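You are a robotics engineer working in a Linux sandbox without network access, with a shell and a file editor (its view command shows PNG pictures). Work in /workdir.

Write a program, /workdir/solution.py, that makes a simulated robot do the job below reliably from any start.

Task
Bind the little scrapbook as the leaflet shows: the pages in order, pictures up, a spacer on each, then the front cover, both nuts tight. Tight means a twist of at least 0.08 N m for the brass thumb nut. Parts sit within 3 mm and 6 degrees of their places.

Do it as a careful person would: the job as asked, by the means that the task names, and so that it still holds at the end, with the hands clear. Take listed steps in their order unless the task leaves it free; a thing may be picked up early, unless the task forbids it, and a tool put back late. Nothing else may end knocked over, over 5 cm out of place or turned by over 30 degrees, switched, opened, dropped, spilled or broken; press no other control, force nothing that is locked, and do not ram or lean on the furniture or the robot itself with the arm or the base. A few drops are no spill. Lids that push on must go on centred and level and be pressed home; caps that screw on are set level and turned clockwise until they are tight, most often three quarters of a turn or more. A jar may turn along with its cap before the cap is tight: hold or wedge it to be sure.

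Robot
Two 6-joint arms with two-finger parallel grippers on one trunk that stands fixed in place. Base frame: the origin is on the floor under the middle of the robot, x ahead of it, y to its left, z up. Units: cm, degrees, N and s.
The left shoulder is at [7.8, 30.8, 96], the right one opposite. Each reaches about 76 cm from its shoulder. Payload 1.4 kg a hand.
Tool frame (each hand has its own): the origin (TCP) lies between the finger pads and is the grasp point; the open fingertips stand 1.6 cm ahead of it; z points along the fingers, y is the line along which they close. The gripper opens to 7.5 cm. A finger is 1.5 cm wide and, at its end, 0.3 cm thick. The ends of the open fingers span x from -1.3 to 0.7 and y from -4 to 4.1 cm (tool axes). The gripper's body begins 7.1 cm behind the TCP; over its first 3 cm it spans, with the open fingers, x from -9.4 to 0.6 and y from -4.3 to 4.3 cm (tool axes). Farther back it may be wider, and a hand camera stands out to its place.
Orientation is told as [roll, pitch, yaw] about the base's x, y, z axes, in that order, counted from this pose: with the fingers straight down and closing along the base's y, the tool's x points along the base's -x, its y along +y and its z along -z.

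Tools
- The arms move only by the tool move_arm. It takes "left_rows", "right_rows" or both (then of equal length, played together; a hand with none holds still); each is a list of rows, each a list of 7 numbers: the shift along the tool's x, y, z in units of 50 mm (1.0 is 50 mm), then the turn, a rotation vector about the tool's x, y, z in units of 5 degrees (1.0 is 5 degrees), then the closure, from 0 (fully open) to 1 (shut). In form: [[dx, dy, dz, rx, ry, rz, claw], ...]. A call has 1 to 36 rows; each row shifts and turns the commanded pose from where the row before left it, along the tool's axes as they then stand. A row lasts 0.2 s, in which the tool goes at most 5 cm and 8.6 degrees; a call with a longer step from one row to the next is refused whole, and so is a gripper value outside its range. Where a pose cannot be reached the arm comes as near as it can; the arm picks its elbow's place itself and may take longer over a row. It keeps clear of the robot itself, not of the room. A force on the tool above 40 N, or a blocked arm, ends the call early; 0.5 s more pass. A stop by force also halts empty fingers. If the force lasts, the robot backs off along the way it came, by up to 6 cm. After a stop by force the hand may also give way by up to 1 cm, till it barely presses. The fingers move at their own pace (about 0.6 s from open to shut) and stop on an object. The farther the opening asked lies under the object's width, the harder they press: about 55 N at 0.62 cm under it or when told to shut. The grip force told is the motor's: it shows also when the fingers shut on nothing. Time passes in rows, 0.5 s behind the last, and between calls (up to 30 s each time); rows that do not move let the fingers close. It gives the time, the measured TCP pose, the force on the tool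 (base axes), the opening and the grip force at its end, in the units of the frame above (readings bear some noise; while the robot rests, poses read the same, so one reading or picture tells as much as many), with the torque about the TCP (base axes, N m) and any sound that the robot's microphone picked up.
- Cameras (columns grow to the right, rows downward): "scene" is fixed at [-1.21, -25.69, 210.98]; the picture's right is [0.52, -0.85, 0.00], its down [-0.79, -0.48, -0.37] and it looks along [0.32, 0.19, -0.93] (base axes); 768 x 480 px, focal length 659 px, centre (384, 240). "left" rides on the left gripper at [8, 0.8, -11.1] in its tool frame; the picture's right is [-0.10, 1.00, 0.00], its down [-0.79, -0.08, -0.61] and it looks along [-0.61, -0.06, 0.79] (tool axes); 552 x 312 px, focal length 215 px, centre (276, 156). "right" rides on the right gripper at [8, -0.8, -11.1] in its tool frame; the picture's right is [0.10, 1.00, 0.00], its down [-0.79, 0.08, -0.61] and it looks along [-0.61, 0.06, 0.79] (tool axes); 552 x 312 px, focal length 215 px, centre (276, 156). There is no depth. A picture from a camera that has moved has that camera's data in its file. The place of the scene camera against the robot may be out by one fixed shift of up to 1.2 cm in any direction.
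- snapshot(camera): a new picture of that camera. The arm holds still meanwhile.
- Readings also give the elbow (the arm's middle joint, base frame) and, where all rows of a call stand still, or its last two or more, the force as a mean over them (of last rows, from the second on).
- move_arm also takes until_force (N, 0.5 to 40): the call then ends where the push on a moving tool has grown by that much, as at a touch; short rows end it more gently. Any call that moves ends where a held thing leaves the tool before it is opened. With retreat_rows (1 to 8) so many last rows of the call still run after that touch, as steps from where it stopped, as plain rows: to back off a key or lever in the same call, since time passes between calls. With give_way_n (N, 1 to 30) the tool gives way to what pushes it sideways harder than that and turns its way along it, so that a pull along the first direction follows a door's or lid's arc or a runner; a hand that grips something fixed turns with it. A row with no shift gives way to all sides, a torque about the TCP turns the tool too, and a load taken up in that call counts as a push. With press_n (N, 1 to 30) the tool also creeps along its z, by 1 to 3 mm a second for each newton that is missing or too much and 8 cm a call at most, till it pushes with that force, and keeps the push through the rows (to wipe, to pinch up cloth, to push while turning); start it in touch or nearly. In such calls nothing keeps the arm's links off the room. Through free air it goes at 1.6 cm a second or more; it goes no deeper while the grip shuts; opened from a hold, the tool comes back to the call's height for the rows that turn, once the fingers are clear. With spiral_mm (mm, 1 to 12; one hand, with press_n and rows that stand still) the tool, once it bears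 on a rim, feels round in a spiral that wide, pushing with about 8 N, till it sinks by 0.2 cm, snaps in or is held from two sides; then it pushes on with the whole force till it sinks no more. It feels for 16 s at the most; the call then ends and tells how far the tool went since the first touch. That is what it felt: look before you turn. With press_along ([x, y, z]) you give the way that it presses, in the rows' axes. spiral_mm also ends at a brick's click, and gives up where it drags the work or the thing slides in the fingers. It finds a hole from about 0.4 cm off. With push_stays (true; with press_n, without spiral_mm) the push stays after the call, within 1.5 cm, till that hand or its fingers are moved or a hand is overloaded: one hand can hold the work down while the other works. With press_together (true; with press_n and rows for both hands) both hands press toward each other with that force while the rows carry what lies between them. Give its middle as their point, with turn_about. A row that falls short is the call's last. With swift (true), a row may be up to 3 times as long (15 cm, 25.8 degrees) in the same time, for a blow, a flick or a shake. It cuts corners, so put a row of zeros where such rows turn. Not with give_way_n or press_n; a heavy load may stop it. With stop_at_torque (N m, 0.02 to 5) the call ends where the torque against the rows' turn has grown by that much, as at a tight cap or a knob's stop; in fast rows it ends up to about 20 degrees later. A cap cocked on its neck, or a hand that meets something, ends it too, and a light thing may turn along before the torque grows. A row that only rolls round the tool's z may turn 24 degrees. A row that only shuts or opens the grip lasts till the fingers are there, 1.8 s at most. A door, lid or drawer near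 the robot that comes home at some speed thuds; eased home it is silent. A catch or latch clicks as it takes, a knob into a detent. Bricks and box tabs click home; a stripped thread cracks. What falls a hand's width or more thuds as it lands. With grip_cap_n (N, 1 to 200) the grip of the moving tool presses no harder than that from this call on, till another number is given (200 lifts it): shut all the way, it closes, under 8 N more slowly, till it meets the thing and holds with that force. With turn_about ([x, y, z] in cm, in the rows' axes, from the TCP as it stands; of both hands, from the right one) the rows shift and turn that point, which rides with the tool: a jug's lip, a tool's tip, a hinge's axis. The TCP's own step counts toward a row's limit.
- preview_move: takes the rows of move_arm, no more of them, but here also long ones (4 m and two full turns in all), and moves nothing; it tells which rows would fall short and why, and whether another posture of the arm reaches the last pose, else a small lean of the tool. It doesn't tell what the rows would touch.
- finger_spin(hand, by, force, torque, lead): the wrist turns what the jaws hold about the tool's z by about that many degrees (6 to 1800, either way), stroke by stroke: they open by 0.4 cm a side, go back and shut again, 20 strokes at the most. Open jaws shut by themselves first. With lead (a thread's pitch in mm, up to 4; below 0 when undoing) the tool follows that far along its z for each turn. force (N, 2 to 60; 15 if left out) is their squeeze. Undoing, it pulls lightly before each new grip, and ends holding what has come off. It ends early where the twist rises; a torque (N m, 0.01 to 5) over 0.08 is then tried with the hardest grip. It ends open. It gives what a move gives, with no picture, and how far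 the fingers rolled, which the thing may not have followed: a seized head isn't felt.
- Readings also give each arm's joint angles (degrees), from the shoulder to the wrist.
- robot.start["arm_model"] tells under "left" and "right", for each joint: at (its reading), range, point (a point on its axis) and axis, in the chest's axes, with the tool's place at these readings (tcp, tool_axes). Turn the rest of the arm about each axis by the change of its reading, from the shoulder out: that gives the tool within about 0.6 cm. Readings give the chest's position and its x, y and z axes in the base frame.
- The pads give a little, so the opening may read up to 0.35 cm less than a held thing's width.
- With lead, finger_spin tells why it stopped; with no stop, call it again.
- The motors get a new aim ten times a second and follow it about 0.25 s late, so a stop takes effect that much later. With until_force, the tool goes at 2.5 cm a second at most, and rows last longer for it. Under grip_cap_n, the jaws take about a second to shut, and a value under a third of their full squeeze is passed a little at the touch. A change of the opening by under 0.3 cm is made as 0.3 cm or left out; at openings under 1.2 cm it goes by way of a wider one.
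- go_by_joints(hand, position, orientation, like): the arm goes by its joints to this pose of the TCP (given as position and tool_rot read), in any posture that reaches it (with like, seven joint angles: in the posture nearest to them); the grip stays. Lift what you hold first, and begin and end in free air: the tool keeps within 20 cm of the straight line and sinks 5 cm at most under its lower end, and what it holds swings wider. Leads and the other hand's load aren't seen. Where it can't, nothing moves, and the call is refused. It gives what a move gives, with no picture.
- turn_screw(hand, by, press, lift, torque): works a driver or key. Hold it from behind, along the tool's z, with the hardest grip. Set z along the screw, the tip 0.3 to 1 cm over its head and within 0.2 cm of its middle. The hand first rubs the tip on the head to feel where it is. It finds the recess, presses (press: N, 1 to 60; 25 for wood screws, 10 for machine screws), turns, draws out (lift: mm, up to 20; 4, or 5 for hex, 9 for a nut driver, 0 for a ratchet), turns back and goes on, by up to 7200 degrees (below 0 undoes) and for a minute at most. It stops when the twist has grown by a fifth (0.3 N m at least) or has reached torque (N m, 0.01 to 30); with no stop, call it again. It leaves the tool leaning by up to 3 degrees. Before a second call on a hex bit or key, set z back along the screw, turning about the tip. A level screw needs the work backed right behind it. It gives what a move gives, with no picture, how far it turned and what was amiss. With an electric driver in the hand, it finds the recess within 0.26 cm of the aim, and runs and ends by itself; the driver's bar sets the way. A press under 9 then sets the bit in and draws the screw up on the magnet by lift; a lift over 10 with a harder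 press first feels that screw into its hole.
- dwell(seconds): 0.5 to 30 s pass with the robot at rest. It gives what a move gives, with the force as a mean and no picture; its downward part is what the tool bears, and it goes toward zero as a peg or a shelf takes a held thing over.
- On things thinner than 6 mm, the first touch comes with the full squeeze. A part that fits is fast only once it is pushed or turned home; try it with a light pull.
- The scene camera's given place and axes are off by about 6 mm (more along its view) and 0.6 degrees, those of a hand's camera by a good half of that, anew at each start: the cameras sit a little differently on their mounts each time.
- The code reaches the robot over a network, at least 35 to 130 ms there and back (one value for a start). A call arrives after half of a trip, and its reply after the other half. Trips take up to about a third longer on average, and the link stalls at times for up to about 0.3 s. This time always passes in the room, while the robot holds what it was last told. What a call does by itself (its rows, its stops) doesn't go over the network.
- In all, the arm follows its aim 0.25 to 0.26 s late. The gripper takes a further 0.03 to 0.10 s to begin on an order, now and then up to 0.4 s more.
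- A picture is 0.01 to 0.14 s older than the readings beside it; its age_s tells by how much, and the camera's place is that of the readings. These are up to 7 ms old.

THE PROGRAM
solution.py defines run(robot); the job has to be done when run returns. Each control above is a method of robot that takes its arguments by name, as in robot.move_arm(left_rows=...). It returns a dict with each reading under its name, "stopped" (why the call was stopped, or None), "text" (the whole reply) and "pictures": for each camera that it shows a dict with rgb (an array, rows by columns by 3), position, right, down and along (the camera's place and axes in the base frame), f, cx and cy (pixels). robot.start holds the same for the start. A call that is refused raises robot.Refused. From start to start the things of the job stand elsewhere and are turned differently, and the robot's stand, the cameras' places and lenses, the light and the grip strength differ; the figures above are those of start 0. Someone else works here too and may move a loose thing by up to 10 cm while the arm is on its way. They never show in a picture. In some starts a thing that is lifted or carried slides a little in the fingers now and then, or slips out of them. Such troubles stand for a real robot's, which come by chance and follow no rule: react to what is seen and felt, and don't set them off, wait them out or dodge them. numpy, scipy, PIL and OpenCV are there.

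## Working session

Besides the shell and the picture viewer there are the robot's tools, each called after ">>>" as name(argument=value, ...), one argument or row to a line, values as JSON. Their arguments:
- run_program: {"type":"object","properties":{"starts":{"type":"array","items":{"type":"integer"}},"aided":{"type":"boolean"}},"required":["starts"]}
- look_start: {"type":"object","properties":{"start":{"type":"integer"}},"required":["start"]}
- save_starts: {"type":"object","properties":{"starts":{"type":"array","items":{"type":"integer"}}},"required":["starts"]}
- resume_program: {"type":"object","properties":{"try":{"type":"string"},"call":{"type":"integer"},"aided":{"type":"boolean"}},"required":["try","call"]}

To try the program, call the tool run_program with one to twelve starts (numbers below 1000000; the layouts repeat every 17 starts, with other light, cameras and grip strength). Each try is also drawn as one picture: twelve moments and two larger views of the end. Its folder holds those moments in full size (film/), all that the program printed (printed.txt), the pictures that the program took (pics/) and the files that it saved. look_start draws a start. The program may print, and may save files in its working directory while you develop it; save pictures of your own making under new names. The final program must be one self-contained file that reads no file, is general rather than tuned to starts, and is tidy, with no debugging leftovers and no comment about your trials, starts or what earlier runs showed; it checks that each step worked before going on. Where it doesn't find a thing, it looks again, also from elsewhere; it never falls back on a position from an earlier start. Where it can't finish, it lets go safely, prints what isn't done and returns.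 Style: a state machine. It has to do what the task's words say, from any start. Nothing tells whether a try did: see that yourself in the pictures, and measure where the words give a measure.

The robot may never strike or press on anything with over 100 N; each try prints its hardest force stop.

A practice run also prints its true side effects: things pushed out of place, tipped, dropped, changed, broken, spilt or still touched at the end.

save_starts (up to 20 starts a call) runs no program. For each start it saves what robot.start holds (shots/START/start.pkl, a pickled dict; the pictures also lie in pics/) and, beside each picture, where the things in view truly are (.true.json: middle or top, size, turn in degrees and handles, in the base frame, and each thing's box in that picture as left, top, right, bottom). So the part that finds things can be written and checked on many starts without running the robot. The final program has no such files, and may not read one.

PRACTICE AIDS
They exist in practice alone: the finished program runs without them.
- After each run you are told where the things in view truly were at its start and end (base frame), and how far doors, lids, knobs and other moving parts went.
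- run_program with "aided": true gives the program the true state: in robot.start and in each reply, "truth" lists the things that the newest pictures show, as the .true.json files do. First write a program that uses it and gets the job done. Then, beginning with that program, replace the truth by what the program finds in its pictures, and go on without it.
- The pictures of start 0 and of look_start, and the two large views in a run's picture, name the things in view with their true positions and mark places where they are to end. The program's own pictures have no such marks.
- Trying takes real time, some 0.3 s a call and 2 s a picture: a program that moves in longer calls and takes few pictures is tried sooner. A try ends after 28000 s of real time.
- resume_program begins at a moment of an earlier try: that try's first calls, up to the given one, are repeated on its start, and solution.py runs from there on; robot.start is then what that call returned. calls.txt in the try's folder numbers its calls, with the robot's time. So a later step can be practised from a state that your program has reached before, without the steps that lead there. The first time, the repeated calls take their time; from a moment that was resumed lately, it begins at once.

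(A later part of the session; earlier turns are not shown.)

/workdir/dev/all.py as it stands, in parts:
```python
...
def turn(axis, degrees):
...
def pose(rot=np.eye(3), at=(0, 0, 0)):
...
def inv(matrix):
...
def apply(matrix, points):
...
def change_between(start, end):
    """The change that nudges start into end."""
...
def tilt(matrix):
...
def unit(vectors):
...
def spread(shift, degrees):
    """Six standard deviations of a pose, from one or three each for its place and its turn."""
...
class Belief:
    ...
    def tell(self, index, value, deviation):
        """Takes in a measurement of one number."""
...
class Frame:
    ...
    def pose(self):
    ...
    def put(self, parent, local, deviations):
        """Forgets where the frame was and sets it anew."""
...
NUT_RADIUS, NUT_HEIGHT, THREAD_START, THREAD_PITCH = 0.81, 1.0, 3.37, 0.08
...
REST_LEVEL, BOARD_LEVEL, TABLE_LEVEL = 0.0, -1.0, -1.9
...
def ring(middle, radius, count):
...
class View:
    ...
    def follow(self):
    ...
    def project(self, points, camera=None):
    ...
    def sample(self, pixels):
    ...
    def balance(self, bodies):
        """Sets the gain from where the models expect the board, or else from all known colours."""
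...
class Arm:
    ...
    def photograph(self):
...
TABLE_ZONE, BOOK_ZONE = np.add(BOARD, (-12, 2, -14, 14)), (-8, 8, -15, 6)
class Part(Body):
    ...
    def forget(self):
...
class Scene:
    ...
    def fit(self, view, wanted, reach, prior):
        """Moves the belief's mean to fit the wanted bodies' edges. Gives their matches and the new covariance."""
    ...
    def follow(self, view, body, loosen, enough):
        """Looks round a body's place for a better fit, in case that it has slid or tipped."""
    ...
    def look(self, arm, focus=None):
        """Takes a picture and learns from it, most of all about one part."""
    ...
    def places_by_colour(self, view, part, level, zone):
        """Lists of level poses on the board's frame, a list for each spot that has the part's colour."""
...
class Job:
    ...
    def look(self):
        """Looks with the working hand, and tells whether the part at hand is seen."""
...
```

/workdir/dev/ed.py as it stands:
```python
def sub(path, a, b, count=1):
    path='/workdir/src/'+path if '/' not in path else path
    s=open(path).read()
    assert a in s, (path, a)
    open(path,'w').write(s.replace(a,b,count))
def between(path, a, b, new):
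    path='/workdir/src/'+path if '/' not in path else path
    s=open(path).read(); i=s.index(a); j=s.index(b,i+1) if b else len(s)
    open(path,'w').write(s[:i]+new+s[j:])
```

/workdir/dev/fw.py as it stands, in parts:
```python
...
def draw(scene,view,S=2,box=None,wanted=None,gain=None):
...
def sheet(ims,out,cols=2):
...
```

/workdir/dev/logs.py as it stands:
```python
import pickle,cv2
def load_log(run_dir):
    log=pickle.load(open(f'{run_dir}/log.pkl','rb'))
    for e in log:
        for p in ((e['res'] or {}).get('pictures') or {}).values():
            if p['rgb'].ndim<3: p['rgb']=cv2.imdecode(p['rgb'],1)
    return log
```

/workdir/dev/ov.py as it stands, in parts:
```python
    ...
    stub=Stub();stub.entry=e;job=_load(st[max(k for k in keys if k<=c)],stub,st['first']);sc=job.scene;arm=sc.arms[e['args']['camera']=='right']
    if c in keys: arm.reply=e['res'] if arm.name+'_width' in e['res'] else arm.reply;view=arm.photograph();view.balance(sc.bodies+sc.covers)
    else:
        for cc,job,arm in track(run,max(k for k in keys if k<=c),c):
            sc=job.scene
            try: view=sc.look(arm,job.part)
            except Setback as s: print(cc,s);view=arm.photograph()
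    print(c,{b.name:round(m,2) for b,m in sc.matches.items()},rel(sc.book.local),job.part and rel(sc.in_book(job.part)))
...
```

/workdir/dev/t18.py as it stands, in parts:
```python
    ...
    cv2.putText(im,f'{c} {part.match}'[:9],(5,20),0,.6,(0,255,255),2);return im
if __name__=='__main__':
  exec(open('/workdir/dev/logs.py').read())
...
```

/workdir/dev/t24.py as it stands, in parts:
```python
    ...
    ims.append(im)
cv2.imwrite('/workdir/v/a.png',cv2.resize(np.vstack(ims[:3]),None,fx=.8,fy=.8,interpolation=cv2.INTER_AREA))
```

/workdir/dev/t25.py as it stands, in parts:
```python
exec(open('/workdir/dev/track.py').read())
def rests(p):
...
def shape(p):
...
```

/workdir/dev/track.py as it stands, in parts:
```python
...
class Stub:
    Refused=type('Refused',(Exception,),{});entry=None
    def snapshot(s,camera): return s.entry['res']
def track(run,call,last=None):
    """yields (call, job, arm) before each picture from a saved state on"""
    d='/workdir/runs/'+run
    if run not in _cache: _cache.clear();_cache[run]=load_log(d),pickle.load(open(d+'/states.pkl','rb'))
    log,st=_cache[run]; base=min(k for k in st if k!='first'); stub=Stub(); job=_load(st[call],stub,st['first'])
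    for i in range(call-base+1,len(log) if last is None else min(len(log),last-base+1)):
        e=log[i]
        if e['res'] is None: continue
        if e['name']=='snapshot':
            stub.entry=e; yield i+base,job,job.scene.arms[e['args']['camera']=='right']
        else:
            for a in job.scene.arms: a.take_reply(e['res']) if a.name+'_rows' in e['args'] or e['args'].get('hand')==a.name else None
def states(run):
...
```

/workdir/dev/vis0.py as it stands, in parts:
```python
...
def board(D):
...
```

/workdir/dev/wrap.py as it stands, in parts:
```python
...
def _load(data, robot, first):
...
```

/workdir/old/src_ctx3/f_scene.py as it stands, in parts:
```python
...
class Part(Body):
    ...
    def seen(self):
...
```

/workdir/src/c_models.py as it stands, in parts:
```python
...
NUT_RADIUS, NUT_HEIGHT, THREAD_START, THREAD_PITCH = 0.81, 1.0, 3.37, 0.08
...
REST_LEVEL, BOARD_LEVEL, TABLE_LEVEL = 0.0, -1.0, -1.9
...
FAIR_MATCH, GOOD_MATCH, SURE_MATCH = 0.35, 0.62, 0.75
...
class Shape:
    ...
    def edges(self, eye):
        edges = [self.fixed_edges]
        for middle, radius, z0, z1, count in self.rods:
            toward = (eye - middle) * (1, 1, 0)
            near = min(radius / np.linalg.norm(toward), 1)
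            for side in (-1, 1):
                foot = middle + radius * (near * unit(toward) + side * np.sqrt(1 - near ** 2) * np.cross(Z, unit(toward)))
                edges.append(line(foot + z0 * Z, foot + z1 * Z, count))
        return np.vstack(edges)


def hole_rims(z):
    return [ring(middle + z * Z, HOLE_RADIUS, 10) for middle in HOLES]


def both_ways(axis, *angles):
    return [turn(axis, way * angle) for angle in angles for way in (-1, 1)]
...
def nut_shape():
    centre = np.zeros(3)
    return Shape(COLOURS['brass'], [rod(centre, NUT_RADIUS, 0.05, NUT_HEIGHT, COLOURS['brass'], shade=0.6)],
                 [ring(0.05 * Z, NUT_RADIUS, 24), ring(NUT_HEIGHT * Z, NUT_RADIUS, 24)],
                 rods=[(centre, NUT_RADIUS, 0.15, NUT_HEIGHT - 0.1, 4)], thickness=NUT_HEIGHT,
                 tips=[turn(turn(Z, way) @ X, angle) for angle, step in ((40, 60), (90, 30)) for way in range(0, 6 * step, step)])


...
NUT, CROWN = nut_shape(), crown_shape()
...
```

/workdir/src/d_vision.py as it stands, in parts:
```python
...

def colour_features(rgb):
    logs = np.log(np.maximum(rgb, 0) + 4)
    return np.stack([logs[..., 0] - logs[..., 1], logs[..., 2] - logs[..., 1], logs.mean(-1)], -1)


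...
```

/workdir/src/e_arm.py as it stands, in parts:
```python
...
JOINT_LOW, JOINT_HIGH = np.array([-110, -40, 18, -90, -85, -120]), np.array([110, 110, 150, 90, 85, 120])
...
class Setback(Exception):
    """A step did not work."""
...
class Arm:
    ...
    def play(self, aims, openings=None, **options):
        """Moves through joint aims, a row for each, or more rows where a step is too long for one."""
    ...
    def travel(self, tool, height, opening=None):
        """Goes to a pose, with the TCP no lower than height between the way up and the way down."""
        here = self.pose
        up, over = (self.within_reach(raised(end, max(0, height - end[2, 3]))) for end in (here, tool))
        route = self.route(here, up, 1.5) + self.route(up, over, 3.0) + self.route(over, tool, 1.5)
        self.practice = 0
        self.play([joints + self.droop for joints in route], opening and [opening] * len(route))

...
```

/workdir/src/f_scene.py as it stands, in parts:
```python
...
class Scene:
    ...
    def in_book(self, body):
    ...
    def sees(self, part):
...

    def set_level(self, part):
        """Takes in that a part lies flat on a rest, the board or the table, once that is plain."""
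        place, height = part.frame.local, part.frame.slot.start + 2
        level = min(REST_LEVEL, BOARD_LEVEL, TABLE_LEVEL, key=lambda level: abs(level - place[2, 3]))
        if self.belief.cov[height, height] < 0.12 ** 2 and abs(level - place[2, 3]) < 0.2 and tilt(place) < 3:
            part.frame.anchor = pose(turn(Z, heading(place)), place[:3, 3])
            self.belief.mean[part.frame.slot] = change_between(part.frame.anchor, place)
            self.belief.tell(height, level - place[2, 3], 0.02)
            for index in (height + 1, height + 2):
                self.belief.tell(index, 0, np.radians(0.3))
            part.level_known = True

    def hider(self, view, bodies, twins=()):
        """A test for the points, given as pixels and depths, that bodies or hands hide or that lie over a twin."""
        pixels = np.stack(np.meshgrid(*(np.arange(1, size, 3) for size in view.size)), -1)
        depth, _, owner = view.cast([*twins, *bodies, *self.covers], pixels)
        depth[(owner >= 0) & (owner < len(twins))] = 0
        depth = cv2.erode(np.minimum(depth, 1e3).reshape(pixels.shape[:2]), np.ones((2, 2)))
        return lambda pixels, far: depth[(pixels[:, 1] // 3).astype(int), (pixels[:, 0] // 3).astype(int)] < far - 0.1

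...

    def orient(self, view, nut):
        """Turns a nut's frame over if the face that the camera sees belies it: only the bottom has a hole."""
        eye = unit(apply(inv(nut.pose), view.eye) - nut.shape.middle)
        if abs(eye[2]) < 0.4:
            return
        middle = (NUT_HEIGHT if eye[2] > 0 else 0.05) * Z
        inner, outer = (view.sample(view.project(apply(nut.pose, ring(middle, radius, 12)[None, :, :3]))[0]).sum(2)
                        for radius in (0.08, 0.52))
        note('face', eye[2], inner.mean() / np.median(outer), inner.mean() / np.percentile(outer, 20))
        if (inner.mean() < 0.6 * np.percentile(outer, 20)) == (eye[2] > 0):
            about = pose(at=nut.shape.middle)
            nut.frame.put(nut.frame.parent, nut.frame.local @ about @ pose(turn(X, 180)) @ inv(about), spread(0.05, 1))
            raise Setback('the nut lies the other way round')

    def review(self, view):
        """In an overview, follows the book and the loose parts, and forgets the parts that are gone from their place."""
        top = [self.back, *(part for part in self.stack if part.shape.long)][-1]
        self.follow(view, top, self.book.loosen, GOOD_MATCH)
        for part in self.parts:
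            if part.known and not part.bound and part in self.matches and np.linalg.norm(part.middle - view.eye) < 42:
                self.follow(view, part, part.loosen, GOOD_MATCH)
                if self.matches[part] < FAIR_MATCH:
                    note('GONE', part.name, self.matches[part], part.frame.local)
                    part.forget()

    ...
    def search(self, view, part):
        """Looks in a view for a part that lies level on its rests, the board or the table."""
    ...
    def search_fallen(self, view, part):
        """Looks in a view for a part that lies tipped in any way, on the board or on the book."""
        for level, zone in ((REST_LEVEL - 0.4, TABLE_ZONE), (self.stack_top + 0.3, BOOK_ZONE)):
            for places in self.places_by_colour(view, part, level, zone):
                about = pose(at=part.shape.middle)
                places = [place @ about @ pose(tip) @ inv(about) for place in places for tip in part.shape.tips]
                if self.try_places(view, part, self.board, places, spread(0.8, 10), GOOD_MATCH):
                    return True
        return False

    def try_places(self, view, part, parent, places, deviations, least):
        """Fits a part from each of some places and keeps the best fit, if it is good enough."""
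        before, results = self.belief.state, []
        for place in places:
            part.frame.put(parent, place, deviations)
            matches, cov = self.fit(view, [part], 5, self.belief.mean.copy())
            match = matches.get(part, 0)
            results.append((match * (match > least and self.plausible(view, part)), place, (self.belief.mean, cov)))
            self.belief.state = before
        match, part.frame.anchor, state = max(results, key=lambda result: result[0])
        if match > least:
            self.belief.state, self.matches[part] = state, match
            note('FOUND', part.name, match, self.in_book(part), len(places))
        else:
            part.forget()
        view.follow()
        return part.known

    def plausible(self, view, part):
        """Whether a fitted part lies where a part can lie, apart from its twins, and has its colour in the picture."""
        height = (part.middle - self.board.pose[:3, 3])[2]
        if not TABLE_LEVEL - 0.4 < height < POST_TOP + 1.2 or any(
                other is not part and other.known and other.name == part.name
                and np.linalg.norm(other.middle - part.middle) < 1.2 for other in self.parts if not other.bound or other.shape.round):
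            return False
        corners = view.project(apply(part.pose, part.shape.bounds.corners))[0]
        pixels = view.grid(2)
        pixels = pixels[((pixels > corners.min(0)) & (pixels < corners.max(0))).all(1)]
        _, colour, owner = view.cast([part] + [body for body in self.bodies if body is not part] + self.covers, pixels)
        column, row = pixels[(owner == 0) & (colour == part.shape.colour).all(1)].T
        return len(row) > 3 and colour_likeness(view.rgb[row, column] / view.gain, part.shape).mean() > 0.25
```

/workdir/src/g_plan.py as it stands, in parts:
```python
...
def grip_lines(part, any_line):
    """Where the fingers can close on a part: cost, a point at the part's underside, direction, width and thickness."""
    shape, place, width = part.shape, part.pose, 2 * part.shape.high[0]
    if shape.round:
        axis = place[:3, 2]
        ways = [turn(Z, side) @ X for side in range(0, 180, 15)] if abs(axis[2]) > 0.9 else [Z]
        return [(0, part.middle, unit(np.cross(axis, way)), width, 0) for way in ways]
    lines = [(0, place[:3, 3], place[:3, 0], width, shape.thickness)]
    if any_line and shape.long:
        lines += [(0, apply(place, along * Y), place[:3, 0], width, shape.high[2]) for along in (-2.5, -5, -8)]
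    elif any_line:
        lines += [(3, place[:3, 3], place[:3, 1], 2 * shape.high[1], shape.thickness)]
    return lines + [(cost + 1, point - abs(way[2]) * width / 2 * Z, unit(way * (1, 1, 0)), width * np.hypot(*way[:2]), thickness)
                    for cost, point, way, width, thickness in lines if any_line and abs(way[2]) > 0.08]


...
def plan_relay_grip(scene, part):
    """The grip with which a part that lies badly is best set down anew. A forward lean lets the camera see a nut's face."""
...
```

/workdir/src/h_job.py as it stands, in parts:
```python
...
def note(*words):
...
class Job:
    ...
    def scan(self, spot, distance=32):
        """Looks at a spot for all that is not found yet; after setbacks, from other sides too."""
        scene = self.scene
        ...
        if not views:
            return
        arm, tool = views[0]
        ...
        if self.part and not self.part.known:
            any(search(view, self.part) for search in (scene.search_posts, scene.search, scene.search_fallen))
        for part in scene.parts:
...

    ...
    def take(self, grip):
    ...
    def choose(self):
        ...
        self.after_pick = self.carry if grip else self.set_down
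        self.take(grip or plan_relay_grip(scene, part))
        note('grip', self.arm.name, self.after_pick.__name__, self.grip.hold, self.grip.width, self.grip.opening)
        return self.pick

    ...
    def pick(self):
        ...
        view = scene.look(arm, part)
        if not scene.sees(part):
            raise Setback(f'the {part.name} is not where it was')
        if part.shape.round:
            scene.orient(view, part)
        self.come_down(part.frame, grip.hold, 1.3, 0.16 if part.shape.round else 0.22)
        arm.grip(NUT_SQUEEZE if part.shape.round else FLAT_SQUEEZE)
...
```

```bash
cd /workdir; cat > dev/nutcrops.py <<'EOF'
"""nutcrops.py RUN calls scale cols [half]: crops round the part at hand (believed), raw"""
exec(open('/workdir/dev/track.py').read())
run=sys.argv[1];calls=eval(sys.argv[2]);S=int(sys.argv[3]);cols=int(sys.argv[4]);H=int(sys.argv[5]) if len(sys.argv)>5 else 22
d='/workdir/runs/'+run;log=load_log(d);st=pickle.load(open(d+'/states.pkl','rb'));keys=sorted(k for k in st if k!='first');base=keys[0];ims=[]
for c in calls:
    e=log[c-base]
    if e['name']!='snapshot': continue
    stub=Stub();stub.entry=e;job=_load(st[min(k for k in keys if k>=c)],stub,st['first']);sc=job.scene;arm=sc.arms[e['args']['camera']=='right']
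    if not (job.part and job.part.known) or job.part.held and c not in keys: job=_load(st[max(k for k in keys if k<=c)],stub,st['first']);sc=job.scene;arm=sc.arms[e['args']['camera']=='right']
    view=arm.photograph();view.balance(sc.bodies+sc.covers)
    u=np.clip(view.project(job.part.middle if job.part.known else job.last_place)[0].round().astype(int),H,view.size-H)
    im=view.rgb[u[1]-H:u[1]+H,u[0]-H:u[0]+H,::-1]*1.6/view.gain.mean()
    im=cv2.resize(np.clip(im,0,255).astype('uint8'),None,fx=S,fy=S,interpolation=cv2.INTER_CUBIC);cv2.putText(im,str(c),(5,20),0,.6,(0,255,255),2);ims.append(im)
sheet(ims,'/workdir/v/a.png',cols)
EOF
python dev/nutcrops.py 024_start7 "[82,90,92,96,104,110,114,128,130,134,136,146,166,169,175,184,188]" 5 6 24
```

```text
(no output)
```

View /workdir/v/a.png

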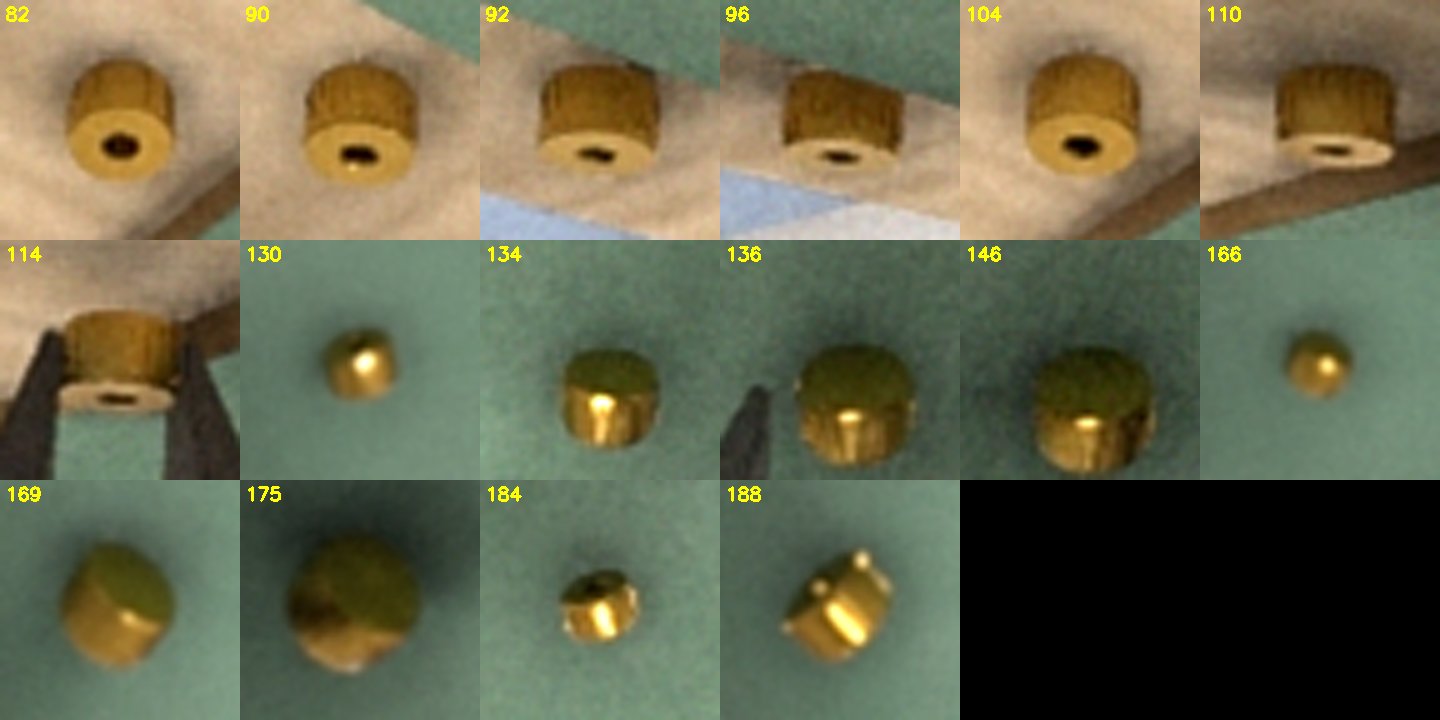

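```bash
cd /workdir; cat > dev/t28.py <<'EOF'
exec(open('/workdir/dev/track.py').read())
def rough(view,nut):
    eye = unit(apply(inv(nut.pose), view.eye) - nut.shape.middle)
    middle = (NUT_HEIGHT if eye[2] > 0 else 0.05) * Z
    pts=np.array([ring(middle, r, 16)[:, :3] for r in (0.45,0.58)])
    v=np.log(view.sample(view.project(apply(nut.pose,pts))[0]).sum(2).clip(1)+10)
    return np.abs(v-np.median(v)).mean(),eye[2]
def test(run,calls,truth=True):
    d='/workdir/runs/'+run;log=load_log(d);st=pickle.load(open(d+'/states.pkl','rb'));keys=sorted(k for k in st if k!='first')
    for c in calls:
        for cc,job,arm in track(run,max(k for k in keys if k<c),c):
            sc=job.scene
            try: view=sc.look(arm,job.part)
            except Setback as s: view=None
        nut=job.part or sc.nuts[0]
        if nut.held: continue
        nut.forget()
        for places in sc.places_by_colour(view,nut,BOARD_LEVEL,TABLE_ZONE)[:1]:
            about = pose(at=nut.shape.middle);out=[]
            for tip in nut.shape.tips:
                before=sc.belief.state
                nut.frame.put(sc.board,places[0]@about@pose(tip)@inv(about),spread(0.8,10))
                m,cov=sc.fit(view,[nut],5,sc.belief.mean.copy())
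                T=nut.frame.local;a=T[:3,2]*np.sign(T[2,2]+1e-9)
                out.append((round(m.get(nut,0),2),*np.round(rough(view,nut),2),round(min(tilt(T),180-tilt(T))),round(np.degrees(np.arctan2(a[1],a[0]))),round(apply(T,nut.shape.middle)[2],2)))
                sc.belief.state=before;view.follow()
            out=sorted(out,reverse=True);seen=[];s=''
            for o in out:
                if o[0]>.55 and not any(abs(o[3]-p[3])<12 and (o[3]<12 or abs((o[4]-p[4]+90)%180-90)<20) for p in seen): seen.append(o);s+=f' | m{o[0]} r{o[1]:.2f} e{o[2]:.1f} t{o[3]} h{o[4]} z{o[5]}'
            print(c,f'{np.linalg.norm(apply(sc.board.pose@places[0],nut.shape.middle)-view.eye):.0f}cm',s)
if __name__=='__main__':
    test('024_start7',[13,16,20,82,90,104,130,134,136,166,169,184,188])
EOF
python dev/t28.py; python - <<'EOF'
import pickle
L=pickle.load(open('/workdir/runs/024_start7/log.pkl','rb'));print(L[151]['res']['text'][:700]);print(L[150]['res']['right_joint angles'] if 'right_joint angles' in L[150]['res'] else L[149]['res']['right_joint angles'],len(L[151]['args']['right_rows']))
EOF
grep -E "SETB|FOUND nut|face|grip |set down" runs/024_start24/notes.txt | cut -c1-140
```

```text
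time_s: 261.3
left_position: [30.16, 37.11, 93.98]
left_tool_rot: [1.0, -9.0, -1.9]
left_contact_force: [0.1, 0.2, -0.2]
left_wrist_torque: [0.02, 0.02, 0.01]
left_width: 7.47
left_finger_force: 0.0
left_joint angles: [-14.6, -2.8, 0.0, 115.6, 58.3, 88.4, -16.3]
left_elbow: [6.71, 30.2, 122.41]
right_position: [38.87, 2.59, 82.89]
right_tool_rot: [11.7, -8.6, 141.7]
right_contact_force: [0.3, 0.4, -0.3]
right_wrist_torque: [-0.01, -0.03, -0.01]
right_width: 1.5
right_finger_force: 37.5
right_joint angles: [47.4, 64.4, 0.0, 40.5, 87.4, 82.5, -96.0]
right_elbow: [23.49, -11.01, 107.4]
right hand out of reach, approached as far as the arm can: row 6 (row 6: joint 4 at its end (1 is at the shoul
[47.6, 67.0, 0.0, 47.6, 77.8, 82.4, -95.9] 36
6 8s FOUND nut 1.00 [0.66 -33.31 -1.10 -0.18 0.03 0.09] 1
6 8s FOUND nut 0.95 [0.65 -43.97 -1.36 0.27 0.16 0.09] 1
13 29s grip right carry [-0.53 -0.30 1.92 -37.22 140.90 11.73] 1.63 4.03
16 33s SETBACK the nut is not where it was
21 40s FOUND nut 1.00 [-3.02 -37.53 -1.30 -0.09 0.31 0.09] 1
21 40s grip right carry [-0.44 -0.43 1.92 -55.41 135.61 17.55] 1.63 4.03
24 45s face 0.60 0.99 1.06
58 97s STATE regrip nut
64 110s STATE regrip nut
72 134s grip right carry [-0.48 -0.27 1.98 -38.07 145.33 10.35] 1.63 4.03
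75 137s face 0.67 0.07 0.08
75 137s SETBACK the nut lies the other way round
80 144s grip right set_down [-0.59 0.34 -0.80 52.36 -13.73 142.52] 1.63 4.03
83 150s face -0.54 0.05 0.05
93 162s set down 16.43 [-10.95 -5.74 0.07 49.99 85.98 -0.58]
107 193s FOUND nut 1.00 [-10.84 -5.78 -0.73 -0.16 0.34 0.20] 1
107 193s grip left carry [-0.09 -0.05 2.08 -45.61 174.06 0.02] 1.63 4.03
110 200s face 0.91 1.11 1.14
112 203s SETBACK the nut is not seen under the hand
118 214s SETBACK no hand can reach for the nut
124 225s SETBACK no hand can reach for the nut
129 230s SETBACK no hand can reach for the nut
134 236s SETBACK no hand can reach for the nut
140 247s SETBACK no hand can reach for the nutTraceback (most recent call last):
  File "/workdir/dev/t28.py", line 32, in <module>
    test('024_start7',[13,16,20,82,90,104,130,134,136,166,169,184,188])
    ~~~~^^^^^^^^^^^^^^^^^^^^^^^^^^^^^^^^^^^^^^^^^^^^^^^^^^^^^^^^^^^^^^^
  File "/workdir/dev/t28.py", line 18, in test
    for places in sc.places_by_colour(view,nut,BOARD_LEVEL,TABLE_ZONE)[:1]:
                  ~~~~~~~~~~~~~~~~~~~^^^^^^^^^^^^^^^^^^^^^^^^^^^^^^^^^
  File "/workdir/dev/all.py", line 1114, in places_by_colour
    hidden = self.hider(view, self.bodies[1:], twins)
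  File "/workdir/dev/all.py", line 1061, in hider
    pixels = np.stack(np.meshgrid(*(np.arange(1, size, 3) for size in view.size)), -1)
                                                                      ^^^^^^^^^
AttributeError: 'NoneType' object has no attribute 'size'
```

```bash
cd /workdir; python - <<'EOF'
exec(open('/workdir/dev/ed.py').read())
between('/workdir/dev/t28.py',"        for cc,job,arm in track","        nut=job.part","""        if c in keys:
            stub=Stub();stub.entry=log[c];job=_load(st[c],stub,st['first']);sc=job.scene;arm=sc.arms[log[c]['args']['camera']=='right'];view=arm.photograph();view.balance(sc.bodies+sc.covers)
        else:
            for cc,job,arm in track(run,max(k for k in keys if k<c),c):
                sc=job.scene;view=sc.look(arm,job.part)
""")
sub('/workdir/dev/t28.py',"169,184,188])","169,184,188]);test('024_start24',[13,16,21,24,75,107,110,112,118,124])")
EOF
python dev/t28.py;  python dev/nutcrops.py 024_start24 "[107,110,112,118,124,129]" 5 6 24; python dev/tr.py 024_start24 107 125 nut | cut -c1-190 | sed 's/nut 51.4 9.7 79.[0-9] y[-0-9]* t[0-9]*//'
```

```text
13 34cm  | m0.96 r0.22 e0.9 t5 h118 z-0.68 | m0.93 r0.27 e0.9 t44 h150 z-0.5 | m0.89 r0.63 e-0.7 t76 h-175 z-0.8 | m0.87 r0.38 e-0.3 t86 h59 z-0.57 | m0.86 r0.49 e-0.4 t80 h126 z-0.47 | m0.84 r0.42 e1.0 t38 h-157 z0.01 | m0.84 r0.27 e0.6 t39 h84 z-0.67 | m0.83 r0.63 e-0.4 t88 h149 z-0.55 | m0.81 r0.05 e0.6 t27 h-26 z-0.42 | m0.78 r0.46 e-0.4 t86 h34 z-0.65 | m0.69 r0.37 e0.3 t79 h-100 z-0.34 | m0.61 r0.01 e0.1 t55 h25 z-0.71
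16 17cm  | m1.0 r0.07 e0.6 t2 h141 z-0.73 | m0.96 r0.52 e1.0 t44 h-148 z-0.34 | m0.89 r0.54 e-1.0 t65 h-143 z-0.37 | m0.72 r0.52 e-0.4 t86 h151 z-0.48 | m0.7 r0.50 e-0.9 t71 h-122 z-1.14 | m0.63 r0.46 e-0.8 t78 h178 z-1.01 | m0.61 r0.50 e0.5 t82 h-88 z-0.75
20 16cm  | m1.0 r0.03 e0.4 t1 h24 z-0.67 | m0.74 r0.48 e-0.7 t87 h170 z-0.79 | m0.73 r0.46 e0.5 t88 h-87 z-0.64 | m0.62 r0.48 e-0.9 t85 h-147 z-0.42 | m0.61 r0.03 e0.7 t15 h-144 z-0.24
82 16cm  | m1.0 r0.03 e0.7 t1 h46 z-1.47 | m0.97 r0.22 e1.0 t40 h-146 z-1.08 | m0.76 r0.16 e-0.7 t83 h36 z-1.03 | m0.72 r0.20 e-0.5 t89 h-7 z-1.29 | m0.67 r0.26 e0.8 t38 h154 z-1.02 | m0.62 r0.22 e0.5 t84 h-87 z-1.17
90 15cm  | m1.0 r0.03 e0.5 t1 h-13 z-1.35 | m0.91 r0.20 e1.0 t50 h119 z-0.65 | m0.7 r0.21 e0.9 t44 h139 z-0.94 | m0.7 r0.07 e-0.6 t74 h-58 z-1.27
104 15cm  | m0.89 r0.18 e1.0 t48 h-147 z-0.85 | m0.72 r0.18 e-0.8 t85 h30 z-0.77 | m0.68 r0.37 e0.7 t53 h160 z-0.98 | m0.68 r0.14 e0.8 t14 h-152 z-0.94 | m0.67 r0.26 e0.5 t84 h-86 z-0.94 | m0.59 r0.22 e-0.5 t81 h153 z-1.27 | m0.57 r0.21 e-0.7 t87 h60 z-1.04
130 26cm  | m1.0 r0.42 e0.8 t41 h-151 z-0.6 | m0.98 r0.08 e-0.3 t83 h-27 z-0.44 | m0.97 r0.33 e1.0 t32 h148 z-0.37 | m0.85 r0.34 e0.8 t43 h86 z-0.54 | m0.78 r0.24 e-0.2 t77 h-52 z-0.66 | m0.77 r0.22 e-0.4 t77 h-148 z-0.97 | m0.74 r0.21 e-0.2 t79 h-7 z-0.36
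134 19cm  | m1.0 r0.05 e0.5 t85 h147 z-0.49 | m0.97 r0.33 e1.0 t39 h-30 z-0.05 | m0.83 r0.38 e0.6 t20 h154 z-0.63 | m0.82 r0.33 e0.9 t49 h13 z-1.0 | m0.79 r0.23 e0.5 t35 h100 z-0.63 | m0.78 r0.37 e0.5 t80 h31 z-0.42 | m0.7 r0.16 e0.6 t82 h-59 z-0.61
136 16cm  | m0.89 r0.20 e0.6 t17 h129 z-1.03 | m0.82 r0.34 e0.6 t47 h-106 z-0.87 | m0.82 r0.29 e0.9 t70 h-29 z-0.62 | m0.75 r0.29 e1.0 t41 h-33 z-0.17 | m0.68 r0.29 e0.4 t85 h35 z-0.24 | m0.67 r0.15 e0.4 t84 h-87 z-1.08
166 28cm  | m1.0 r0.25 e0.9 t31 h107 z-0.42 | m0.95 r0.30 e1.0 t41 h159 z-0.52 | m0.9 r0.25 e0.5 t38 h36 z-0.6 | m0.9 r0.16 e0.7 t13 h-89 z-0.92 | m0.88 r0.11 e-0.4 t86 h-62 z-0.6 | m0.8 r0.09 e-0.4 t80 h-35 z-0.57 | m0.75 r0.11 e0.5 t37 h-96 z-0.72 | m0.73 r0.18 e-0.5 t87 h-179 z-0.53 | m0.68 r0.11 e-0.3 t88 h-85 z-0.31 | m0.6 r0.26 e0.0 t89 h-119 z-0.17 | m0.59 r0.23 e-0.1 t86 h35 z-0.56
169 18cm  | m0.96 r0.25 e1.0 t41 h151 z0.14 | m0.89 r0.09 e-0.5 t86 h-66 z-0.5 | m0.81 r0.23 e0.7 t47 h-138 z-0.8 | m0.8 r0.21 e-0.9 t68 h151 z-0.19 | m0.77 r0.18 e0.5 t35 h-103 z-0.37 | m0.77 r0.17 e-0.5 t87 h-159 z-1.11 | m0.72 r0.13 e0.5 t16 h-52 z-0.61 | m0.7 r0.18 e0.4 t35 h36 z-0.32
184 27cm  | m1.0 r0.15 e-0.5 t86 h-116 z-0.72 | m0.92 r0.26 e0.5 t38 h86 z-0.67 | m0.87 r0.49 e0.9 t3 h-122 z-0.07 | m0.83 r0.55 e0.7 t45 h155 z-0.79 | m0.79 r0.40 e-0.3 t84 h173 z-0.57 | m0.77 r0.63 e1.0 t38 h-148 z-0.67
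188 19cm  | m0.9 r0.34 e-0.2 t89 h-31 z-0.42 | m0.89 r0.34 e0.8 t40 h150 z-0.53 | m0.89 r0.13 e-0.3 t89 h-117 z-0.79 | m0.69 r0.30 e-0.4 t87 h173 z-0.6 | m0.64 r0.43 e1.0 t36 h-149 z-0.86
13 34cm  | m1.0 r0.31 e0.8 t12 h86 z-0.62 | m0.94 r0.33 e0.7 t29 h86 z-0.91 | m0.81 r0.48 e-0.4 t81 h131 z-0.22 | m0.81 r0.38 e1.0 t40 h-155 z0.04 | m0.8 r0.21 e0.6 t46 h-82 z-0.42 | m0.79 r0.28 e0.9 t33 h146 z-0.75 | m0.78 r0.27 e-0.4 t87 h-122 z-0.59 | m0.75 r0.22 e-0.4 t83 h31 z-0.8
16 13cm  | m0.93 r0.11 e0.8 t1 h40 z-0.53 | m0.88 r0.17 e1.0 t42 h-178 z-0.94 | m0.72 r0.18 e1.0 t41 h-152 z-0.54 | m0.66 r0.13 e-0.6 t89 h-149 z-0.45 | m0.65 r0.17 e0.8 t41 h-102 z-0.37
21 25cm  | m1.0 r0.34 e0.7 t34 h39 z-0.54 | m1.0 r0.29 e0.9 t2 h59 z-0.7 | m0.81 r0.29 e1.0 t26 h-174 z-0.12 | m0.79 r0.35 e1.0 t35 h156 z-0.47 | m0.75 r0.31 e0.7 t43 h76 z-0.78 | m0.7 r0.34 e-0.3 t88 h122 z-0.45 | m0.62 r0.52 e-0.4 t83 h149 z-0.63 | m0.62 r0.35 e-0.3 t80 h94 z-0.19
24 16cm  | m1.0 r0.16 e0.6 t2 h153 z-0.76 | m0.87 r0.59 e1.0 t56 h-140 z-0.38 | m0.75 r0.62 e-0.9 t73 h-124 z-0.41 | m0.7 r0.56 e0.4 t81 h-65 z-0.6 | m0.69 r0.74 e-0.4 t81 h161 z-0.38 | m0.57 r0.43 e0.8 t43 h-83 z-0.77
75 15cm  | m1.0 r0.02 e0.7 t2 h53 z-1.37 | m0.97 r0.26 e1.0 t40 h-144 z-0.82 | m0.84 r0.16 e-0.5 t71 h32 z-1.35 | m0.68 r0.39 e0.8 t48 h-96 z-0.92 | m0.67 r0.23 e-0.4 t79 h151 z-0.89 | m0.58 r0.35 e0.7 t51 h156 z-1.1 | m0.57 r0.30 e0.4 t89 h-84 z-0.72 | m0.57 r0.20 e-0.6 t89 h176 z-0.97 | m0.57 r0.15 e-0.5 t73 h53 z-0.88
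107 26cm  | m0.93 r0.08 e-0.4 t86 h-29 z-0.28 | m0.88 r0.26 e1.0 t32 h148 z0.36 | m0.78 r0.29 e0.6 t40 h30 z-0.82 | m0.71 r0.25 e-0.2 t80 h-50 z-0.44 | m0.7 r0.31 e0.5 t43 h-100 z-0.7 | m0.69 r0.12 e-0.4 t77 h-148 z-0.92 | m0.68 r0.25 e-0.3 t85 h-6 z-0.48 | m0.68 r0.05 e-0.1 t85 h-126 z-0.46 | m0.59 r0.47 e-0.4 t81 h95 z-0.54
110 19cm  | m0.83 r0.06 e-0.2 t87 h-30 z-0.21 | m0.72 r0.34 e1.0 t34 h-147 z-0.45 | m0.63 r0.35 e0.9 t36 h-105 z-0.42 | m0.6 r0.27 e0.8 t41 h148 z-0.28 | m0.59 r0.22 e-0.6 t78 h-152 z-0.86
112 14cm  | m0.88 r0.14 e0.7 t42 h-76 z-0.97 | m0.67 r0.35 e0.4 t41 h79 z-0.8 | m0.64 r0.16 e-0.1 t80 h-40 z-0.46 | m0.61 r0.30 e1.0 t38 h-154 z-0.8
118 27cm  | m0.83 r0.47 e0.9 t45 h-150 z-0.74 | m0.8 r0.26 e0.4 t40 h73 z-0.59 | m0.69 r0.20 e-0.1 t88 h-29 z-0.47
124 25cm  | m0.88 r0.11 e-0.3 t86 h-28 z-0.3 | m0.82 r0.31 e1.0 t30 h141 z-0.61 | m0.67 r0.35 e0.5 t46 h21 z-0.48 | m0.61 r0.30 e-0.2 t82 h0 z-0.56 | m0.6 r0.31 e0.4 t45 h-31 z-0.55 | m0.58 r0.15 e-0.3 t80 h-148 z-0.89
107 193s FOUND nut 1.00 [-10.84 -5.78 -0.73 -0.16 0.34 0.20] 1 |  nut 38.8 3.9 75.2 y60 t90
107 193s grip left carry [-0.09 -0.05 2.08 -45.61 174.06 0.02] 1.63 4.03 |  nut 38.8 3.9 75.2 y60 t90
110 200s FOLLOWED nut 0.35 0.70 [0.66 0.11 -1.28 -0.01 -0.01 0.00] |  nut 38.8 3.9 75.2 y60 t90
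110 200s face 0.91 1.11 1.14 |  nut 38.8 3.9 75.2 y60 t90
112 203s SETBACK the nut is not seen under the hand |  nut 38.8 3.9 75.2 y60 t90
118 214s SETBACK no hand can reach for the nut |  nut 38.8 3.9 75.2 y60 t90
124 225s SETBACK no hand can reach for the nut |  nut 38.8 3.9 75.2 y60 t90
```

View /workdir/v/a.png

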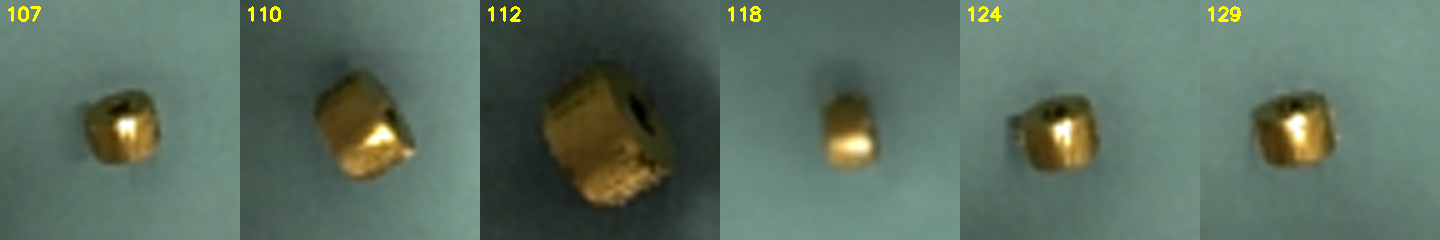

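```bash
cd /workdir; python - <<'EOF'
exec(open('/workdir/dev/ed.py').read())
sub('c_models.py',"""thickness=NUT_HEIGHT,
                 tips=[turn(turn(Z, way) @ X, angle) for angle, step in ((40, 60), (90, 30)) for way in range(0, 6 * step, step)])""",
"""thickness=NUT_HEIGHT, least_match=0.5,
                 tips=[turn(turn(Z, way) @ X, 40) for way in range(0, 360, 60)]
                 + [turn(turn(Z, way) @ X, 90) for way in range(0, 180, 15)])""")
sub('c_models.py',"""        return np.vstack(edges)


def hole_rims""","""        return np.vstack(edges)

    def turned(self, rot):
        \"\"\"The pose that turns the shape about its middle.\"\"\"
        return pose(rot, self.middle - rot @ self.middle)


def hole_rims""")
sub('d_vision.py',"def colour_features(rgb):","""def nut_face(view, nut):
    \"\"\"The face that a nut shows: how squarely (below zero for its bottom), how blotchy it is, and whether it has a hole.\"\"\"
    facing = unit(apply(inv(nut.pose), view.eye) - nut.shape.middle)[2]
    rings = np.array([ring((NUT_HEIGHT if facing > 0 else 0.05) * Z, radius, 16)[:, :3] for radius in (0.08, 0.45, 0.58)])
    light = np.log(view.sample(view.project(apply(nut.pose, rings))[0]).sum(2).clip(0) + 10)
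    note('face', facing, np.abs(light[1:] - np.median(light[1:])).mean(), light[0].mean() - np.percentile(light[1:], 20))
    return facing, np.abs(light[1:] - np.median(light[1:])).mean(), light[0].mean() < np.percentile(light[1:], 20) - 0.5


def merit(view, body, match):
    \"\"\"How good a fit is. A nut's outline allows two slants, so its face must be even too; and it seldom lies tipped.\"\"\"
    if body.shape is not NUT:
        return match
    return match - 0.6 * nut_face(view, body)[1] - 0.25 * (abs((tilt(body.pose) + 45) % 90 - 45) > 15)


def colour_features(rgb):""")
sub('d_vision.py',"    note('face', facing, np.abs(light[1:] - np.median(light[1:])).mean(), light[0].mean() - np.percentile(light[1:], 20))\n","")
between('f_scene.py',"    def set_level","    def hider",'''    def set_level(self, part):
        """Takes in that a part lies flat on a rest, the board or the table, once that is plain."""
        place, height = part.frame.local, part.frame.slot.start + 2
        slant = 90 * round(tilt(place) / 90) * part.shape.round
        floor = place[2, 3] - {0: 0, 90: NUT_RADIUS, 180: NUT_HEIGHT + 0.05}[slant]
        level = min(REST_LEVEL, BOARD_LEVEL, TABLE_LEVEL, key=lambda level: abs(level - floor))
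        if self.belief.cov[height, height] < 0.12 ** 2 and abs(level - floor) < 0.2 and abs(tilt(place) - slant) < 3 + 5 * part.shape.round:
            part.frame.anchor = pose(turn(unit(np.cross(Z, place[:3, 2])), slant - tilt(place)) @ place[:3, :3], place[:3, 3])
            self.belief.mean[part.frame.slot] = change_between(part.frame.anchor, place)
            self.belief.tell(height, level - floor, 0.02)
            for index in (height + 1, height + 2):
                self.belief.tell(index, 0, np.radians(0.3))
            part.level_known = True

''')
between('f_scene.py',"    def orient","    def review",'''    def confirm_nut(self, view, nut):
        """From close by, makes sure how a loose nut lies: only its bottom has a hole. Tells whether it lies as believed."""
        before, believed = (self.belief.state, nut.frame.parent, nut.frame.anchor, nut.level_known), nut.pose
        note('merit', merit(view, nut, self.matches.get(nut, 0)), self.matches.get(nut, 0), *nut_face(view, nut))
        if merit(view, nut, self.matches.get(nut, 0)) < 0.8:
            if not self.try_tips(view, nut, inv(self.board.pose) @ pose(at=nut.middle - NUT.middle)):
                return False
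            if abs(nut.pose[:3, 2] @ believed[:3, 2]) > 0.97 and np.linalg.norm(nut.middle - apply(believed, NUT.middle)) < 0.5:
                self.belief.state, nut.frame.parent, nut.frame.anchor, nut.level_known = before
                view.follow()
        facing, _, hole = nut_face(view, nut)
        if abs(facing) > 0.4 and hole == (facing > 0):
            nut.frame.put(self.board, inv(self.board.pose) @ nut.pose @ NUT.turned(turn(X, 180)), spread(0.15, 4))
            nut.level_known = False
        return np.allclose(nut.pose, believed)

''')
between('f_scene.py',"            for places in self.places_by_colour(view, part, level, zone):\n                about","    def plausible",'''            for places in self.places_by_colour(view, part, level, zone):
                if self.try_tips(view, part, *places):
                    return not part.shape.round or self.try_tips(view, part, inv(self.board.pose) @ pose(at=part.middle - NUT.middle))
        return False

    def try_tips(self, view, part, *places):
        """Fits a part in all the ways that it may lie about some level places on the board's frame."""
        places = [place @ part.shape.turned(tip) for place in places for tip in part.shape.tips]
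        return self.try_places(view, part, self.board, places, spread(0.8, 10), GOOD_MATCH)

    def try_places(self, view, part, parent, places, deviations, least):
        """Fits a part from each of some places and keeps the best fit, if it is good enough."""
        before, results, part.level_known = self.belief.state, [], False
        for place in places:
            part.frame.put(parent, place, deviations)
            matches, cov = self.fit(view, [part], 5, self.belief.mean.copy())
            if matches.get(part, 0) > least and self.plausible(view, part):
                results.append((merit(view, part, matches[part]), matches[part], place, (self.belief.mean, cov)))
            self.belief.state = before
        if results:
            _, self.matches[part], part.frame.anchor, self.belief.state = max(results, key=lambda result: result[0])
            note('FOUND', part.name, self.matches[part], self.in_book(part), tilt(part.pose), len(places))
        else:
            part.forget()
        view.follow()
        return part.known

''')
sub('g_plan.py',"return [(0, part.middle, unit(np.cross(axis, way)), width, 0) for way in ways]","return [(0, part.middle - 0.3 * np.hypot(*axis[:2]) * Z, unit(np.cross(axis, way)), width, 0) for way in ways]")
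sub('h_job.py',"""            any(search(view, self.part) for search in (scene.search_posts, scene.search, scene.search_fallen))""",
"""            searches = [scene.search_posts] + [scene.search] * (not self.part.shape.round) + [scene.search_fallen]
            any(search(view, self.part) for search in searches)""")
sub('h_job.py',"""        if not scene.sees(part):
            raise Setback(f'the {part.name} is not where it was')
        if part.shape.round:
            scene.orient(view, part)
""","""        if part.shape.round and not scene.confirm_nut(view, part):
            raise Setback('the nut does not lie as it seemed to')
        if not scene.sees(part):
            part.forget()
            raise Setback(f'the {part.name} is not where it was')
""")
sub('h_job.py',"""        self.take(grip or plan_relay_grip(scene, part))
""","""        grip = grip or plan_relay_grip(scene, part)
        if grip is None:
            part.forget()
        self.take(grip)
""")
sub('e_arm.py',"self.play([joints + self.droop for joints in route], opening","self.play([np.clip(joints + self.droop, JOINT_LOW, JOINT_HIGH - 1) for joints in route], opening")
EOF
cat > dev/t29.py <<'EOF'
exec(open('/workdir/dev/track.py').read())
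def test(run,calls):
    d='/workdir/runs/'+run;log=load_log(d);st=pickle.load(open(d+'/states.pkl','rb'));keys=sorted(k for k in st if k!='first')
    for c in calls:
        if c in keys:
            stub=Stub();stub.entry=log[c];job=_load(st[c],stub,st['first']);sc=job.scene;arm=sc.arms[log[c]['args']['camera']=='right'];view=arm.photograph();view.balance(sc.bodies+sc.covers)
        else:
            for cc,job,arm in track(run,max(k for k in keys if k<c),c):
                sc=job.scene;view=sc.look(arm,job.part)
        nut=job.part or sc.nuts[0]
        nut.forget();t=time.time()
        if sc.search_fallen(view,nut):
            T=nut.frame.local;a=T[:3,2]*np.sign(T[2,2]+1e-9)
            print(c,f'{time.time()-t:.1f}s m{sc.matches[nut]:.2f} merit {merit(view,nut,sc.matches[nut]):.2f} t{tilt(T):.0f} h{np.degrees(np.arctan2(a[1],a[0]))%180:.0f}',apply(T,NUT.middle),np.array(nut_face(view,nut)))
        else: print(c,'none')
test('024_start7',[13,16,20,82,90,104,130,134,136,166,169,184,188]);test('024_start24',[13,16,21,24,75,107,110,112,118,124])
EOF
python dev/t29.py
```

```text
13 1.6s m1.00 merit 0.87 t6 h98 [  0.32 -33.44  -0.22] [0.85 0.22 0.  ]
16 1.5s m1.00 merit 0.96 t2 h103 [  0.67 -33.34  -0.58] [0.6  0.06 0.  ]
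20 1.4s m1.00 merit 0.98 t2 h21 [  0.78 -33.26  -0.62] [0.42 0.03 0.  ]
82 1.2s m1.00 merit 0.98 t2 h42 [  1.   -45.13  -1.45] [0.65 0.03 1.  ]
90 1.2s m1.00 merit 0.98 t1 h163 [  0.93 -45.11  -1.33] [0.54 0.03 1.  ]
104 1.2s m0.95 merit 0.94 t2 h152 [  1.02 -45.14  -1.41] [0.54 0.02 1.  ]
130 1.4s m0.79 merit 0.70 t89 h170 [-10.36  -5.85  -0.54] [-0.41  0.14  0.  ]
134 1.4s m1.00 merit 0.55 t39 h152 [-10.37  -5.8    0.07] [1.   0.33 0.  ]
136 1.4s m0.80 merit 0.64 t6 h106 [-10.79  -5.61  -0.55] [0.71 0.27 0.  ]
166 1.5s m0.90 merit 0.78 t93 h4 [-10.16  -5.72  -0.81] [-0.49  0.2   0.  ]
169 1.5s m0.87 merit 0.82 t84 h127 [-10.05  -5.77  -0.66] [-0.53  0.08  0.  ]
184 1.4s m0.75 merit 0.51 t90 h162 [-10.64  -5.09  -0.25] [-0.15  0.4   0.  ]
188 1.3s m0.93 merit 0.85 t90 h63 [-10.54  -4.93  -0.8 ] [-0.32  0.13  0.  ]
13 1.5s m1.00 merit 0.82 t9 h83 [  0.44 -33.44  -0.37] [0.82 0.3  0.  ]
16 1.0s m0.93 merit 0.87 t1 h40 [ -3.04 -37.52  -0.55] [0.77 0.11 0.  ]
21 1.1s m1.00 merit 0.83 t2 h53 [ -3.1  -37.53  -0.68] [0.94 0.29 0.  ]
24 1.2s m1.00 merit 0.90 t2 h135 [ -2.99 -37.4   -0.66] [0.6  0.16 0.  ]
75 1.2s m1.00 merit 0.99 t2 h26 [  0.98 -45.15  -1.37] [0.65 0.02 1.  ]
107 1.3s m0.82 merit 0.59 t6 h80 [-10.86  -5.67  -0.01] [0.92 0.38 0.  ]
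110 1.3s m0.76 merit 0.35 t44 h71 [-10.61  -5.59  -0.59] [0.45 0.28 0.  ]
112 1.3s m0.62 merit 0.28 t42 h111 [-10.92  -5.73   0.05] [0.67 0.15 0.  ]
118 1.2s m0.62 merit 0.55 t92 h72 [-10.61  -5.43  -0.58] [-0.42  0.13  0.  ]
124 1.2s m0.96 merit 0.74 t9 h10 [-10.91  -5.57   0.07] [0.88 0.36 0.  ]
```

```bash
cd /workdir; python - <<'EOF'
exec(open('/workdir/dev/ed.py').read())
sub('f_scene.py',"column, row = pixels[(owner == 0) & (colour == part.shape.colour).all(1)].T","column, row = pixels[(owner == 0) & ((colour == part.shape.colour).all(1) | (part.shape is NUT))].T")
EOF
python dev/t29.py | sed -n '7,13p;19,23p'; python - <<'EOF'
exec(open('/workdir/dev/track.py').read())
ims=[]
for run,calls in (('024_start7',[130,134,136,166,184]),('024_start24',[107,110,112,118,124])):
    d='/workdir/runs/'+run;log=load_log(d);st=pickle.load(open(d+'/states.pkl','rb'));keys=sorted(k for k in st if k!='first')
    for c in calls:
        if c in keys:
            stub=Stub();stub.entry=log[c];job=_load(st[c],stub,st['first']);sc=job.scene;arm=sc.arms[log[c]['args']['camera']=='right'];view=arm.photograph();view.balance(sc.bodies+sc.covers)
        else:
            for cc,job,arm in track(run,max(k for k in keys if k<c),c):
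                sc=job.scene;view=sc.look(arm,job.part)
        nut=job.part;nut.forget()
        if not sc.search_fallen(view,nut): continue
        u=view.project(nut.middle)[0].round().astype(int)
        ims.append(draw(sc,view,7,(u[0]-20,u[1]-20,u[0]+20,u[1]+20),[nut],1.7/view.gain.mean()))
sheet(ims,'/workdir/v/a.png',5)
EOF
```

```text
130 3.0s m0.98 merit 0.93 t85 h152 [-10.4   -5.81  -0.32] [-0.37  0.09  0.  ]
134 2.1s m1.00 merit 0.97 t95 h147 [-10.76  -5.64  -0.57] [0.47 0.05 0.  ]
136 1.9s m0.89 merit 0.81 t92 h143 [-10.76  -5.62  -0.52] [0.61 0.14 0.  ]
166 1.9s m0.88 merit 0.83 t82 h128 [-10.4   -5.58  -0.36] [-0.41  0.08  0.  ]
169 2.4s m0.92 merit 0.87 t85 h116 [-10.28  -5.63  -0.43] [-0.48  0.09  0.  ]
184 2.2s m0.96 merit 0.90 t91 h65 [-10.55  -4.67  -1.07] [-0.46  0.11  1.  ]
188 2.3s m0.93 merit 0.85 t90 h63 [-10.54  -4.93  -0.8 ] [-0.32  0.13  0.  ]
107 1.4s m0.93 merit 0.88 t86 h151 [-10.74  -5.74  -0.09] [-0.35  0.08  1.  ]
110 1.4s m0.86 merit 0.81 t89 h142 [-10.75  -5.78  -0.12] [-0.18  0.08  0.  ]
112 2.4s m0.66 merit 0.57 t89 h148 [-10.66  -5.74  -0.21] [-0.27  0.15  1.  ]
118 1.6s m0.76 merit 0.64 t88 h152 [-10.7   -5.72  -0.19] [-0.16  0.19  0.  ]
124 1.7s m0.86 merit 0.80 t87 h152 [-10.71  -5.69  -0.1 ] [-0.31  0.11  1.  ]
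```

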